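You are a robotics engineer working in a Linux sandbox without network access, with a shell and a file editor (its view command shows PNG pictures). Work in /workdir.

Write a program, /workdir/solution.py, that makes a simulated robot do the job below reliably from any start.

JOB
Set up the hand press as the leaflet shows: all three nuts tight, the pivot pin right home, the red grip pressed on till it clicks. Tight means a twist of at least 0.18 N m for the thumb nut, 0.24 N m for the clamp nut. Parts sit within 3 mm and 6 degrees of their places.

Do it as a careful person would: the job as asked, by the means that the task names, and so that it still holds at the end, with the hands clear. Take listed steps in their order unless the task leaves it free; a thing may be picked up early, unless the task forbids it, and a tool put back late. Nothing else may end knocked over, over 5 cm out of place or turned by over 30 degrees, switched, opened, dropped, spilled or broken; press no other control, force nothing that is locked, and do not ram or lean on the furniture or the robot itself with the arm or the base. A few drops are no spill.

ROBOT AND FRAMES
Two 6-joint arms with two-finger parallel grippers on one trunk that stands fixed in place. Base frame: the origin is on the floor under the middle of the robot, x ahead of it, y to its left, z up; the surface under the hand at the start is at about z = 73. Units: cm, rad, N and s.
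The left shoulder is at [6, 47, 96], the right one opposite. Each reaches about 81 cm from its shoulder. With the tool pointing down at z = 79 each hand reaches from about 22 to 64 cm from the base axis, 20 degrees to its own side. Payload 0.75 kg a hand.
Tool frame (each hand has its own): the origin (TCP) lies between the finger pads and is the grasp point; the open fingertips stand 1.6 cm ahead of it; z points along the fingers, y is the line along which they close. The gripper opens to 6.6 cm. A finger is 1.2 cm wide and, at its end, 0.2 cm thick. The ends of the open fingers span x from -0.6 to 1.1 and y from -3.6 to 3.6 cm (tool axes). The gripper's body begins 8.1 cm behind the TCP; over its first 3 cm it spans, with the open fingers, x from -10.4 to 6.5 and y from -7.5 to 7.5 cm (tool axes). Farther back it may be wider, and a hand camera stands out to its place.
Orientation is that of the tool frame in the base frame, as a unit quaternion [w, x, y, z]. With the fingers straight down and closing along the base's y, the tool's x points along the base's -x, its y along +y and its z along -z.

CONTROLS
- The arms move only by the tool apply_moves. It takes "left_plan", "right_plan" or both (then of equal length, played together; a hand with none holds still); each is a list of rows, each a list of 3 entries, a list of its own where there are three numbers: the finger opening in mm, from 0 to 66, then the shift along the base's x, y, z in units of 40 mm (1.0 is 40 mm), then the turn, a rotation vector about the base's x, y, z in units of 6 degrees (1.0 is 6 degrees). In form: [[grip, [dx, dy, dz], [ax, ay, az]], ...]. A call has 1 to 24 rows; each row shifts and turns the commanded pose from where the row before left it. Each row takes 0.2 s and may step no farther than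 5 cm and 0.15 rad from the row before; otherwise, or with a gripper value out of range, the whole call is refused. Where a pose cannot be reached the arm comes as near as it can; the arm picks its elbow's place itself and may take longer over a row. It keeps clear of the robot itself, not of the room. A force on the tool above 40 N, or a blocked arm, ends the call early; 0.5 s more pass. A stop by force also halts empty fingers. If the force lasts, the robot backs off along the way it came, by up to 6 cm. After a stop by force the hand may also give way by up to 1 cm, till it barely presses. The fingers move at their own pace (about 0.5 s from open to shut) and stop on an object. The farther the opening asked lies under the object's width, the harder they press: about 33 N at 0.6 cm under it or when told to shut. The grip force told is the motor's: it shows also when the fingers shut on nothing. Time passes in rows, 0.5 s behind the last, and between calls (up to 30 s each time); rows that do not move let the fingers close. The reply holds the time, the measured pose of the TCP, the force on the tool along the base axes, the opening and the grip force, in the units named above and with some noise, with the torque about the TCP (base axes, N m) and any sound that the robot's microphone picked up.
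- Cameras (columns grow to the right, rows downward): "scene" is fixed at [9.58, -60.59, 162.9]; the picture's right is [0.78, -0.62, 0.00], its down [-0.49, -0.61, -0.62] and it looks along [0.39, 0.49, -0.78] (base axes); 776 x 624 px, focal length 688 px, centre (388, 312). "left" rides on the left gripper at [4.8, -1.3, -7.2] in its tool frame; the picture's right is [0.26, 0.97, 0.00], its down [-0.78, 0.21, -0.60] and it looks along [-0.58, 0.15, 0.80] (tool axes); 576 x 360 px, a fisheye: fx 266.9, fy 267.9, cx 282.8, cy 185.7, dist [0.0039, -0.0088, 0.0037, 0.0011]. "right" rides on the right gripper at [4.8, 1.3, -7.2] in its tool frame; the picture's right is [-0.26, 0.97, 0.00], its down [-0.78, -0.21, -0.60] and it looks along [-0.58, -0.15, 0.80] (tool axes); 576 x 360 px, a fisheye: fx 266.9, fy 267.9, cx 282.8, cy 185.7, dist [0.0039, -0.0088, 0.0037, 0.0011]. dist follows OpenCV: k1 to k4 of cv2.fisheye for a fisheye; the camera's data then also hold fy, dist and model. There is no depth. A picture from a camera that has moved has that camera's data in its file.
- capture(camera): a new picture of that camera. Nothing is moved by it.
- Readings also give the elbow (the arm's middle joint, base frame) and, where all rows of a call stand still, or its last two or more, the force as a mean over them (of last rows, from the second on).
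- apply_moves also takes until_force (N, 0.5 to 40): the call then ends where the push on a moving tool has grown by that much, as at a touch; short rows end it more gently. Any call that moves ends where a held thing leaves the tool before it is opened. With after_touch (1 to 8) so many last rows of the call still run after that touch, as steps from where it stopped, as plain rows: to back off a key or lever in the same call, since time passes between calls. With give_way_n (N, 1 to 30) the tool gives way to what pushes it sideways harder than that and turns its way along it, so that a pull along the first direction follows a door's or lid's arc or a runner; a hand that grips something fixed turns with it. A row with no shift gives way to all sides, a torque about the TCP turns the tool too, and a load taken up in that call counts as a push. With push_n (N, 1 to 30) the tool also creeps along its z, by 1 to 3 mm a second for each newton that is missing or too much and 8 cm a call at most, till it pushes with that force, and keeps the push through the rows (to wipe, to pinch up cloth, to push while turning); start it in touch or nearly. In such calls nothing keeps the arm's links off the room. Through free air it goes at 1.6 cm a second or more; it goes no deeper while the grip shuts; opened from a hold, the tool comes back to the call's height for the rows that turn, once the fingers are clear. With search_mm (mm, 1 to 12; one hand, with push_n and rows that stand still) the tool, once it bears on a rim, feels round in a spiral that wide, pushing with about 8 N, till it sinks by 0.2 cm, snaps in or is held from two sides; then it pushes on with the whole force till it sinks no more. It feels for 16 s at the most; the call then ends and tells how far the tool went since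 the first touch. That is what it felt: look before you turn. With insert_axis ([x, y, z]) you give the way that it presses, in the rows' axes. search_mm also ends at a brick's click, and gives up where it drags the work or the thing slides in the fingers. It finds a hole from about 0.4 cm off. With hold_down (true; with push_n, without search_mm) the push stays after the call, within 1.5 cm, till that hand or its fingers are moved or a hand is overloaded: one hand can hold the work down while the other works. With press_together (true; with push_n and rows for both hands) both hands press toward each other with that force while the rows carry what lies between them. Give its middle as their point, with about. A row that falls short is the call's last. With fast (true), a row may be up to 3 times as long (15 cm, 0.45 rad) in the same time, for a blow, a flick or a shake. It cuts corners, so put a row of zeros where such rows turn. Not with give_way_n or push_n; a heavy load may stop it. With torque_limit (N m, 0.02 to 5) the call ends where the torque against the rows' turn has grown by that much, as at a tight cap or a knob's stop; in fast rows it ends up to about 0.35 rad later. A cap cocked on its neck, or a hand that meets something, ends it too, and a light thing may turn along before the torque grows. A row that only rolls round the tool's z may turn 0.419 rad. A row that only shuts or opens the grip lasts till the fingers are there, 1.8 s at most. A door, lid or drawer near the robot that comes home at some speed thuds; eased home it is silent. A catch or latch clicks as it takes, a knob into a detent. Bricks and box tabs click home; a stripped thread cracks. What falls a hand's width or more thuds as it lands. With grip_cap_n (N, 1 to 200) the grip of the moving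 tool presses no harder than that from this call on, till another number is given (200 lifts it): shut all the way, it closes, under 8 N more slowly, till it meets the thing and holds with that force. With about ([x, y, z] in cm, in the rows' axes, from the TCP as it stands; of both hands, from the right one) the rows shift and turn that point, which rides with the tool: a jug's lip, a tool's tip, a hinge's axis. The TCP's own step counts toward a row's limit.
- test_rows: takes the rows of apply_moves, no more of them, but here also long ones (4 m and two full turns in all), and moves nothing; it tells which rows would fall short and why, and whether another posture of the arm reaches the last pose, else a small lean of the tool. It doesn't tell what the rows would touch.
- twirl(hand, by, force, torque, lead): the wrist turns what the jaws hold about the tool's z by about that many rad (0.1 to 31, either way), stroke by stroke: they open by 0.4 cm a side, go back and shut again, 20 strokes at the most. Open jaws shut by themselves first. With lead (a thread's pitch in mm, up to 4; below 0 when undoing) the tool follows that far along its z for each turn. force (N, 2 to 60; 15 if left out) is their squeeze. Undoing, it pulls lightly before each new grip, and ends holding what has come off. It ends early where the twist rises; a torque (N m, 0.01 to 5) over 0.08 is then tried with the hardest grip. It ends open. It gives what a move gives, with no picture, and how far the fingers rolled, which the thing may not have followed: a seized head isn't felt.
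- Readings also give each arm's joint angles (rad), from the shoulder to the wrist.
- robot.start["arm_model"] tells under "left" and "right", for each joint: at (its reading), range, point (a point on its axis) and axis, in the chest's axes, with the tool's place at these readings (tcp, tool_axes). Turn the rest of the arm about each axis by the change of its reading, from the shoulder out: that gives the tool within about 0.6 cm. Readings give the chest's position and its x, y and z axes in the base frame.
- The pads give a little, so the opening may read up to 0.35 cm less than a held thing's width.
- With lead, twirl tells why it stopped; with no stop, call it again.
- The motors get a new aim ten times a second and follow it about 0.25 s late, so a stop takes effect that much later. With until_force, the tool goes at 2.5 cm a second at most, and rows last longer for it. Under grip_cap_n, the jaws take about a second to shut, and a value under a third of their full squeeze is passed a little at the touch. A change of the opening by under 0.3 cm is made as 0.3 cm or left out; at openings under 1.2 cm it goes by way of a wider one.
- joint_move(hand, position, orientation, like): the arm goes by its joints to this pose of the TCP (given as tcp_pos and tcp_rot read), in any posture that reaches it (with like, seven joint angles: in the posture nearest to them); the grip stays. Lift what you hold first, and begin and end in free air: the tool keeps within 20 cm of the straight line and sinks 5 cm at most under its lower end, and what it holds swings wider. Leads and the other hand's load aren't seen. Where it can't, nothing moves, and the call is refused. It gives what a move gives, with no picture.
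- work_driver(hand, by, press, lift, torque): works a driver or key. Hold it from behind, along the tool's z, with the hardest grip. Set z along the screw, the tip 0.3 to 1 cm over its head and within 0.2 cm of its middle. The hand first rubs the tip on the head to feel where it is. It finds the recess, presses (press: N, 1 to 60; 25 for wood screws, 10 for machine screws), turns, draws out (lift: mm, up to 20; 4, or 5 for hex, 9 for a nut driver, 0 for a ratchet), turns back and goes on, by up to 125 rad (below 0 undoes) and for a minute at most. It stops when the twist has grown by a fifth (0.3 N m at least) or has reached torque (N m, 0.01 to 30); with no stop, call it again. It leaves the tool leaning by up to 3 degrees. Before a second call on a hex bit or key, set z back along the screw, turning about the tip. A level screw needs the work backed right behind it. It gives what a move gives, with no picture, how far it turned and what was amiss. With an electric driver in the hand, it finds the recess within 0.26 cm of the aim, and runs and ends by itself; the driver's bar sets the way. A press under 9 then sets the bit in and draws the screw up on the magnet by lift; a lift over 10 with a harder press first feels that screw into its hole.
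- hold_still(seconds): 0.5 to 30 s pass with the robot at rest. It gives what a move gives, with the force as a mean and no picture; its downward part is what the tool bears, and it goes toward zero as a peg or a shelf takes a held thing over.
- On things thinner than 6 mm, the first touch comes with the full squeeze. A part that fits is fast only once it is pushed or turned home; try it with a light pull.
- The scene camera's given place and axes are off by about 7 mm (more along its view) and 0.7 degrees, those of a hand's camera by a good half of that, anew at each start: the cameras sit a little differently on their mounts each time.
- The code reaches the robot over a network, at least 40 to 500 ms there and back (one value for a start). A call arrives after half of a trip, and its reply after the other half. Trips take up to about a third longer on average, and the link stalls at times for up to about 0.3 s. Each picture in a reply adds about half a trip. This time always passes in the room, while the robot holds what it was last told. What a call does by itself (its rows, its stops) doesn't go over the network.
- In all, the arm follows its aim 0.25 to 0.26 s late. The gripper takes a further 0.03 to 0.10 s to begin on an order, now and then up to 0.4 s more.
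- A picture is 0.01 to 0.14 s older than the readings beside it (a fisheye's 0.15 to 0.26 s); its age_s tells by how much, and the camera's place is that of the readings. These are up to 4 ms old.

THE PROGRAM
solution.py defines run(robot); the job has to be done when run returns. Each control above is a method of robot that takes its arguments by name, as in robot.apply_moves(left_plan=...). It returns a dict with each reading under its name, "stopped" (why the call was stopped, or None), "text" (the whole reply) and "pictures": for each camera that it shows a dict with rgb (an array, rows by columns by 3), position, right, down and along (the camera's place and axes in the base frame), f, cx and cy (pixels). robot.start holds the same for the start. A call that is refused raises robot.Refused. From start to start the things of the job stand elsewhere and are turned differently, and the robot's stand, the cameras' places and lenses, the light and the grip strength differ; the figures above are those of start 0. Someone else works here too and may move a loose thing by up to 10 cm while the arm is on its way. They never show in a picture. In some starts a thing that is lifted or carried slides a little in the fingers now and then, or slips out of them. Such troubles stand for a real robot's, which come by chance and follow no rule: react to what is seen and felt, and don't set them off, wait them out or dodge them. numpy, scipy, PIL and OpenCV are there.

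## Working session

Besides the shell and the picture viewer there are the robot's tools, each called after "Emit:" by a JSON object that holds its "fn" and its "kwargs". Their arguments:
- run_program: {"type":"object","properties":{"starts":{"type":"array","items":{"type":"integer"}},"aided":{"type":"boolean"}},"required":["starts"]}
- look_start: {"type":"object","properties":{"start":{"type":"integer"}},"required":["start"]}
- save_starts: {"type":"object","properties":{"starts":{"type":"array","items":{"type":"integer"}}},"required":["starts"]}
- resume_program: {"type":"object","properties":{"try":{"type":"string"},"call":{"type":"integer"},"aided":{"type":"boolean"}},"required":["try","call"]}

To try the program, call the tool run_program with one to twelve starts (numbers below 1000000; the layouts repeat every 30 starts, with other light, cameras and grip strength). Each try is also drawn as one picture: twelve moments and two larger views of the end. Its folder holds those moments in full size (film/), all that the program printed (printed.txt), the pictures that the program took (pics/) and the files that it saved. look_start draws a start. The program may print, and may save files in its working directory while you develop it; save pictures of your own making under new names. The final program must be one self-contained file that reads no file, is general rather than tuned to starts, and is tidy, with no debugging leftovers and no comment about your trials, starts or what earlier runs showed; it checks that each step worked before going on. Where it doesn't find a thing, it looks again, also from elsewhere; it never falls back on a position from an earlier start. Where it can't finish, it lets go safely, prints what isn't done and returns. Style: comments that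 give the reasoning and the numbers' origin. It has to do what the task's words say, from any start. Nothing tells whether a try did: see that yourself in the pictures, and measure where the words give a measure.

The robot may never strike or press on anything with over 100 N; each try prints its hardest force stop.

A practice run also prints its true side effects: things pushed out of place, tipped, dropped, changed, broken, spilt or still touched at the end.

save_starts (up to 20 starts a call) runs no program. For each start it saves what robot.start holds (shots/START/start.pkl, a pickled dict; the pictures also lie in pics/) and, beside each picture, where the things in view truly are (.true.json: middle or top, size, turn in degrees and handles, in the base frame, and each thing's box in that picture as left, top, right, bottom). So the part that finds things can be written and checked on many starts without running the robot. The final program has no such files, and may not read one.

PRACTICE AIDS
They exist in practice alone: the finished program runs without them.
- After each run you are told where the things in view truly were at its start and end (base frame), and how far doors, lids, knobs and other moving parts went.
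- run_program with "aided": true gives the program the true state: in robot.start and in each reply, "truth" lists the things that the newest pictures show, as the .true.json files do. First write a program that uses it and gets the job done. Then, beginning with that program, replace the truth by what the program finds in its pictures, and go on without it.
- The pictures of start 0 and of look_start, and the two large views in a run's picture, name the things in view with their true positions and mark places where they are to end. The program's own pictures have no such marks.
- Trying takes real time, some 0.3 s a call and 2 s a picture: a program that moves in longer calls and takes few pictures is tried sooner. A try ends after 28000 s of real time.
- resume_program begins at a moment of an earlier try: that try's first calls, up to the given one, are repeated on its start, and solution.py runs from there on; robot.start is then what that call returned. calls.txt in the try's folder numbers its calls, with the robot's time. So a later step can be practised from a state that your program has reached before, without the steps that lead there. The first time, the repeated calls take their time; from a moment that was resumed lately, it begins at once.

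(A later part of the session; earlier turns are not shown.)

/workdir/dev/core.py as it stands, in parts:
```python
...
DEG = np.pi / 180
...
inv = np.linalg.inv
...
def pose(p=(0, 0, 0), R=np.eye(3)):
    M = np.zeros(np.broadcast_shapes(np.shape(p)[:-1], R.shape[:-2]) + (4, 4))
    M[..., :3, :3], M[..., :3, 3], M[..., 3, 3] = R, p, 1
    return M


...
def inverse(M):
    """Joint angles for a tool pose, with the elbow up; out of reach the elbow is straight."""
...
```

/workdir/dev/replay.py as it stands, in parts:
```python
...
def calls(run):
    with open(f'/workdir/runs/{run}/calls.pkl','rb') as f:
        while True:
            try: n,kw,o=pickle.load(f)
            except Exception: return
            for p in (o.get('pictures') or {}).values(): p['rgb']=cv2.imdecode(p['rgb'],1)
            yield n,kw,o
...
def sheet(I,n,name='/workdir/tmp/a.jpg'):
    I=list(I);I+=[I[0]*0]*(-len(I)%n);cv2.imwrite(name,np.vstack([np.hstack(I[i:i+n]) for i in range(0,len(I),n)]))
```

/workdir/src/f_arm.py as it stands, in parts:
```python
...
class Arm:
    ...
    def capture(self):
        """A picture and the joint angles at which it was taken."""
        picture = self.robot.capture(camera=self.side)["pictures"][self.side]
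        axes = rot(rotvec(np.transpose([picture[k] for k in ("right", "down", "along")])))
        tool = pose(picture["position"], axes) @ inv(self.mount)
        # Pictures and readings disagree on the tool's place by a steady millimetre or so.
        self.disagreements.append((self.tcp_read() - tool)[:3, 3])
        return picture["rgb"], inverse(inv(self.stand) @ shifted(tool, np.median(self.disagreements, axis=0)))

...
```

View /workdir/start0/pics/000_scene.png

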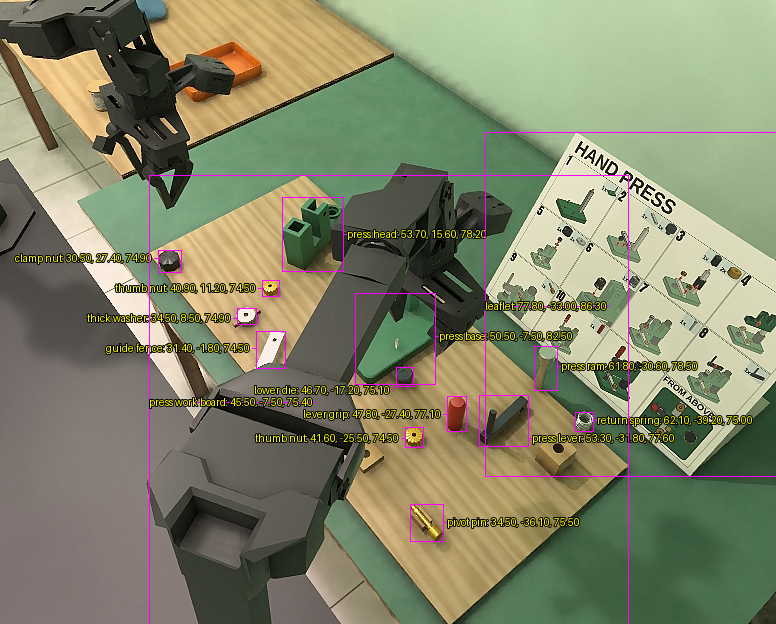

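```bash
cd /workdir && ls runs runs/012_start40 && cat runs/012_start40/log.txt && python3 -c "
import json;d=json.load(open('shots/0/pics/000_scene.true.json'));print(json.dumps(d)[:5000])"; sed -n 1,200p dev/pm.py | tail -30
```

```text
runs:
003_start0
004_start0
005_start0
005_start1
005_start2
006_start1
007_start1
008_start0
009_start2
010_start2
011_start18
011_start5
012_start31
012_start35
012_start36
012_start37
012_start40
012_start41
012_start43
012_start48
012_start51
012_start52
012_start55
012_start58

runs/012_start40:
calls.pkl
calls.txt
film
film.png
log.txt
pics
printed.txt
solution.py
views.pkl
left support 0.83 cpu 0.7 [-13.77  11.73  40.55] [ 0.17 -0.18 -0.12 -1.93 -0.04 -2.68] [-0.4  -3.03  0.13] [-0.03 -0.01 -0.07] [-0.12 -0.13 -0.95  0.02  0.25  0.09]
right support 0.82 cpu 0.5 [-13.54 -17.6   40.16] [-0.04  0.02  0.04  0.72  1.38  0.24] [ 0.03 -2.62  0.03] [ 0.   -0.01 -0.02] [ 0.12 -0.36 -0.48  0.08 -0.13 -0.25]
left support 0.75 cpu 0.5 [-10.26  12.01  32.73] [ 0.13  0.08 -0.2  -1.97 -0.31 -2.81] [-0.68 -2.33  0.01] [-0.64 -0.15 -0.15] [-0.04 -0.52 -0.86 -0.33  0.6  -0.06]
left support 0.84 cpu 0.1 [ 2.23 26.63 30.04] [ 0.09  0.02 -0.33 -1.84 -0.22 -3.02] [-0.57 -2.31 -0.13] [-0.63 -0.08 -0.15] [ 0.1  -2.26 -0.06 -0.3  -0.1   0.33]
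left support 0.83 cpu 0.1 [-11.29  37.36  27.68] [ 0.11 -0.06 -0.14 -1.7  -0.25 -2.88] [-0.61 -2.34 -0.  ] [-0.65 -0.17 -0.05] [ 0.08 -1.45 -0.04  0.23 -0.08  0.11]
left support 0.79 cpu 0.1 [-11.18  33.4   31.8 ] [ 0.11 -0.03 -0.17 -1.68 -0.19 -2.86] [-0.6  -2.35  0.02] [-0.64 -0.16 -0.04] [-0.04 -1.32 -0.55  0.2   0.23 -0.1 ]
right support 0.84 cpu 0.1 [-20.3  -15.35  33.25] [ 0.03 -0.08  0.04  0.96  1.32  0.55] [ 0.2  -2.8  -0.07] [-0.   -0.15 -0.04] [ 0.14 -0.88  0.01 -0.08 -0.17 -0.17]
right support 0.74 cpu 0.1 [  6.28 -11.42  28.2 ] [-0.04 -0.35 -0.01  0.79  1.28  0.18] [-0.09 -2.56 -0.18] [-0.02 -0.14  0.05] [-0.1  -1.07  0.18 -0.51 -0.77  0.36]
right support 0.83 cpu 0.1 [ -9.38 -35.4   29.88] [-0.03 -0.36 -0.04  0.72  1.34  0.19] [-0.13 -2.57 -0.09] [-0.06 -0.18  0.18] [-0.06 -2.14  0.42 -0.23  0.13  0.15]
   TEXT 30 the right upper arm leant on something, up to 17 N
right support 0.84 cpu 0.1 [-28.43 -41.68  27.78] [-0.04 -0.17 -0.22  0.61  1.3   0.16] [-0.27 -2.58  0.05] [-0.05 -0.22  0.25] [ 1.06 -1.78  0.34  0.01  0.01  0.16]
   TEXT 32 the right upper arm leant on something, up to 17 N
cpu 4.970156788
{"time_s": 0.0, "things": [{"name": "lower die", "centre": [46.7, -17.2, 75.1], "size": [2.6, 2.6, 2.5], "yaw": 100.0, "tilt": 0, "foot_top_z": [73.9, 76.4], "box": [396, 367, 413, 386]}, {"name": "guide fence", "centre": [31.4, -1.8, 74.5], "size": [13.2, 2.2, 1.2], "yaw": 38.0, "tilt": 0, "foot_top_z": [73.9, 75.1], "box": [256, 331, 285, 368]}, {"name": "square spacer", "centre": [54.0, 5.8, 76.6], "size": [3.2, 3.2, 5.5], "yaw": -37.0, "tilt": 0, "foot_top_z": [73.9, 79.4]}, {"name": "press head", "centre": [53.7, 15.6, 78.2], "size": [3.6, 14.3, 8.6], "yaw": 112.0, "tilt": 0, "foot_top_z": [73.9, 82.5], "box": [282, 197, 343, 271]}, {"name": "thick washer",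 "centre": [34.5, 8.5, 74.9], "size": [3.0, 3.0, 0.4], "yaw": -90.0, "tilt": 0, "foot_top_z": [74.7, 75.1], "box": [237, 308, 256, 324]}, {"name": "return spring", "centre": [62.1, -39.2, 75.0], "size": [2.2, 2.1, 2.2], "yaw": 162.0, "tilt": 0, "foot_top_z": [73.9, 76.1], "box": [575, 412, 593, 431]}, {"name": "press ram", "centre": [61.8, -30.6, 78.5], "size": [2.4, 2.4, 9.2], "yaw": -141.0, "tilt": 0, "foot_top_z": [73.9, 83.1], "box": [534, 346, 557, 390]}, {"name": "press lever", "centre": [53.3, -31.8, 77.6], "size": [1.4, 9.0, 7.5], "yaw": -85.0, "tilt": 0, "foot_top_z": [73.9, 81.4], "box": [479, 395, 528, 446]}, {"name": "pivot pin", "centre": [34.5, -36.1, 75.5], "size": [1.6, 1.6, 5.5], "yaw": -44.0, "tilt": 90, "foot_top_z": [74.7, 76.3], "box": [410, 504, 443, 541]}, {"name": "thumb nut", "centre": [40.9, 11.2, 74.5], "size": [2.5, 2.4, 1.3], "yaw": 126.0, "tilt": 0, "foot_top_z": [73.9, 75.2], "box": [262, 280, 279, 296]}, {"name": "thumb nut", "centre": [41.6, -25.5, 74.5], "size": [2.5, 2.4, 1.3], "yaw": 13.0, "tilt": 0, "foot_top_z": [73.9, 75.2], "box": [405, 427, 423, 447]}, {"name": "clamp nut", "centre": [30.5, 27.4, 74.9], "size": [3.5, 3.5, 2.0], "yaw": -167.0, "tilt": 0, "foot_top_z": [73.9, 75.9], "box": [158, 250, 181, 272]}, {"name": "lever grip", "centre": [47.8, -27.4, 77.1], "size": [2.4, 2.4, 6.4], "yaw": 4.0, "tilt": 0, "foot_top_z": [73.9, 80.3], "box": [447, 396, 466, 431]}, {"name": "press base", "centre": [50.5, -7.5, 82.5], "size": [14.0, 17.0, 17.2], "yaw": -90.0, "tilt": 0, "foot_top_z": [73.9, 91.1], "box": [355, 293, 435, 384]}, {"name": "press work board", "centre": [45.5, -7.5, 75.4], "size": [80.0, 33.5, 4.9], "yaw": -90.0, "tilt": 0, "foot_top_z": [73.0, 77.9], "box": [149, 175, 628, 624]}, {"name": "leaflet", "centre": [77.8,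 -33.0, 86.3], "size": [42.0, 19.3, 26.5], "yaw": -91.0, "tilt": 0, "foot_top_z": [73.0, 99.5], "box": [485, 132, 776, 476]}]}
KEY={'lower die':'die','guide fence':'fence','square spacer':'spacer','press head':'head','thick washer':'washer','return spring':'spring','press ram':'ram','press lever':'lever','pivot pin':'pin','thumb nut':'nut','clamp nut':'clamp','lever grip':'grip','press base':'base'}
def truth(s):
    D={}
    for c in ['scene','left','right']:
        for t in json.load(open(f'/workdir/shots/{s}/pics/000_{c}.true.json'))['things']: D[(t['name'],tuple(t['centre']))]=t
    return list(D.values())
def poses(things):
    O=[]
    for t in things:
        k=KEY.get(t['name'])
        if not k or (t['tilt']>2 and k!='pin'): continue
        M=pose([*t['centre'][:2],t['foot_top_z'][0]],rot(Z*t['yaw']*DEG))
        if k in('base','head','lever'): M=M@pose(R=rot(Z*np.pi/2))
        if k=='head': M=M@pose([5.35,0,0])
        if k=='pin': M=pose(t['centre'],rot(X*np.pi/2))
        O.append([k,M])
        if k=='base': O.append(['board',M])
    return O
def coarse(v,objs):
    E=[edges(v,s,M,objs[:i]+objs[i+1:]) for i,(s,M) in enumerate(objs)]
    P=np.vstack([e['P'] for e in E]);n=np.vstack([e['n'] for e in E]);w=np.concatenate([e['w'] for e in E])
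    k=np.round(np.arctan2(n[:,1],n[:,0])/np.pi*8).astype(int)%8
    rng=np.random.default_rng(0);S=np.array([3*DEG]*3+[0.5]*3);pop=rng.normal(size=(1500,6))*S
    def sc(x,m):
        C=nudged(v.pose,x);u=v.lens((P-C[:3,3])@C[:3,:3]);i=v.inside(u);u=np.round(u[i]).astype(int)
        return (m[k[i],u[:,1],u[:,0]]*w[i]).sum()
    for b,f in[(5,.3),(4,.2),(3,.15),(2,.1),(1.5,.06),(1,.04),(1,.02)]:
        m=v.maps(b);m=m-np.array([cv2.GaussianBlur(x,(0,0),12) for x in m]);s=np.array([sc(x,m) for x in pop]);best=pop[np.argsort(-s)[:10]]
        pop=np.vstack([best,np.repeat(best,50,0)+rng.normal(size=(500,6))*S*f])
    v.pose=nudged(v.pose,best[0]);return s.max()/w.sum()
```

```bash
cd /workdir && ls runs/012_start40/film; cd dev && cat > /tmp/t.py <<'E'
from replay import *
import glob
for r in sorted(glob.glob('/workdir/runs/012_*')):
    r=r.split('/')[-1]
    for i,(n,kw,o) in enumerate(calls(r)):
        if n=='start' and r.endswith('40'):
            for j in o['arm_model']['right']['joints'] if isinstance(o['arm_model']['right'],dict) and 'joints' in o['arm_model']['right'] else [o['arm_model']['right']]: print(j)
        if n=='apply_moves':
            s='left' if 'left_plan' in kw else 'right'
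            M=pose(o[s+'_tcp_pos'],Rotation.from_quat(np.roll(o[s+'_tcp_rot'],-1)).as_matrix())
            q=inverse(inv(pose([6,47 if s=='left' else -47,96]))@M)/DEG
            if q[2]>135 or q[1]<-28: print(r,i,s,q,o[s+'_elbow'],o[s+'_tcp_pos'])
E
PYTHONPATH=. python3 /tmp/t.py
```

```text
00_0s.png
01_6s.png
02_12s.png
03_18s.png
04_26s.png
05_32s.png
06_32s.png
07_40s.png
08_45s.png
09_54s.png
10_63s.png
11_63s.pngTraceback (most recent call last):
  File "/tmp/t.py", line 1, in <module>
    from replay import *
  File "/workdir/dev/replay.py", line 3, in <module>
    from core import *
  File "/workdir/dev/core.py", line 6, in <module>
    import cv2
ModuleNotFoundError: No module named 'cv2'
```

View /workdir/runs/012_start40/film.png

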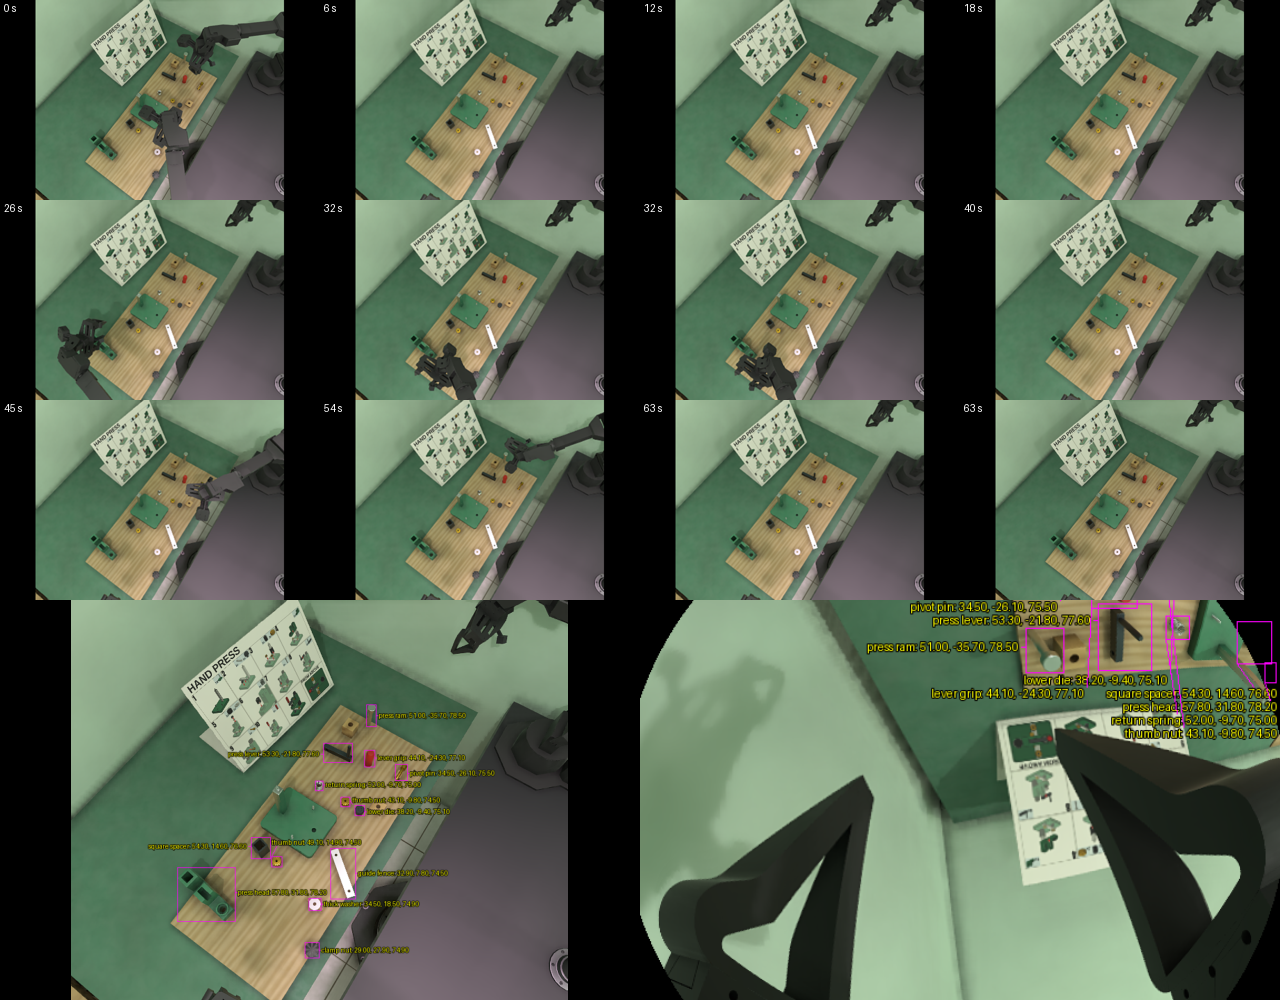

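```bash
cd /workdir/dev && cat > /workdir/py <<'E'
#!/bin/bash
# run a script (file or stdin) with dev/ on the path
cd /workdir/dev; PYTHONPATH=/workdir/dev:$PYTHONPATH exec python3 "$@"
E
chmod +x /workdir/py; /workdir/py /tmp/t.py; cat > /tmp/t2.py <<'E'
from replay import *
I=[]
for r in ['012_start40','012_start31','012_start35','012_start43']:
    s=next(calls(r))[2];p=s['pictures']['scene'];im=p['rgb'][...,::-1].copy()
    R=np.array([p['right'],p['down'],p['along']])
    def pr(P):
        c=(np.array(P)-p['position'])@R.T;return (c[:2]/c[2]*p['f']+[p['cx'],p['cy']]).astype(int).tolist()
    for y in (-80,-70,-60,60,70,80):
        cv2.line(im,pr([25,y,73]),pr([90,y,73]),(0,0,255));cv2.putText(im,str(y),pr([40,y,73]),0,.4,(255,0,0))
    I.append(im)
sheet(I,2)
E
/workdir/py /tmp/t2.py
```

```text
012_start35 32 right [  55.47  -18.92  154.19  -94.61   34.1  -113.91] [3.72, -50.42, 126.3] [31.8, -29.19, 93.88]
012_start36 23 left [-67.95  -9.49 146.8   92.26  40.53 109.07] [6.3, 46.1, 126.61] [30.01, 22.27, 93.71]
012_start37 29 right [ 54.36  -2.78 135.96 -79.25  56.58 -95.22] [8.61, -43.28, 126.19] [38.11, -30.32, 95.93]
012_start37 31 right [ 81.05 -40.48 151.11 -45.52  81.77 -25.64] [3.59, -61.8, 122.71] [21.63, -38.4, 98.15]
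{'at': [0.73147, 0.21852, 0.0, 1.3919, 0.00087, 1.53973, 0.72728], 'range': [[-3.05433, 3.05433], [-1.81514, 1.22173], [0.0, 0.0], [0.03491, 3.10669], [-3.05433, 3.05433], [-1.8326, 2.19911], [-3.05433, 3.05433]], 'point': [[6.0, -47.0, -4.81], [6.0, -47.0, 0.0], [6.0, -47.0, 0.0], [15.17, -38.77, 28.0], [30.04, -25.42, 27.2], [37.47, -18.75, 26.81], [37.4, -18.8, 16.33]], 'axis': [[0.0, 0.0, 1.0], [-0.668, 0.7442, 0.0], [0.0, 0.0, 0.0], [-0.668, 0.7442, 0.0], [0.7436, 0.6674, -0.0396], [-0.6679, 0.7442, 0.0008], [-0.0069, -0.0051, -1.0]], 'slides': [False, False, False, False, False, False, False], 'tcp': [37.34, -18.85, 6.83], 'tool_axes': [[-1.0, -0.0034, 0.0061], [-0.0034, 1.0, -0.0051], [-0.0061, -0.0051, -1.0]]}
012_start40 30 right [ 67.03 -30.35 152.03 -54.29  59.04 -20.41] [2.1, -56.21, 124.9] [26.22, -34.93, 95.24]
012_start41 21 left [ 39.85  -8.74 139.34 -53.24  75.42   2.56] [6.99, 47.9, 126.59] [31.58, 48.18, 94.98]
012_start41 31 right [ 12.38 -26.95 135.93  36.97  46.18  70.42] [-2.1, -48.8, 125.4] [32.87, -32.23, 100.3]
012_start48 33 right [  69.09  -25.42  142.84  -50.23   66.21 -116.46] [3.29, -53.98, 125.6] [26.58, -32.49, 97.75]
012_start55 31 right [  63.67  -23.52  155.05  -80.55   23.35 -148.42] [3.12, -52.81, 125.91] [25.78, -24.64, 92.87]
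```

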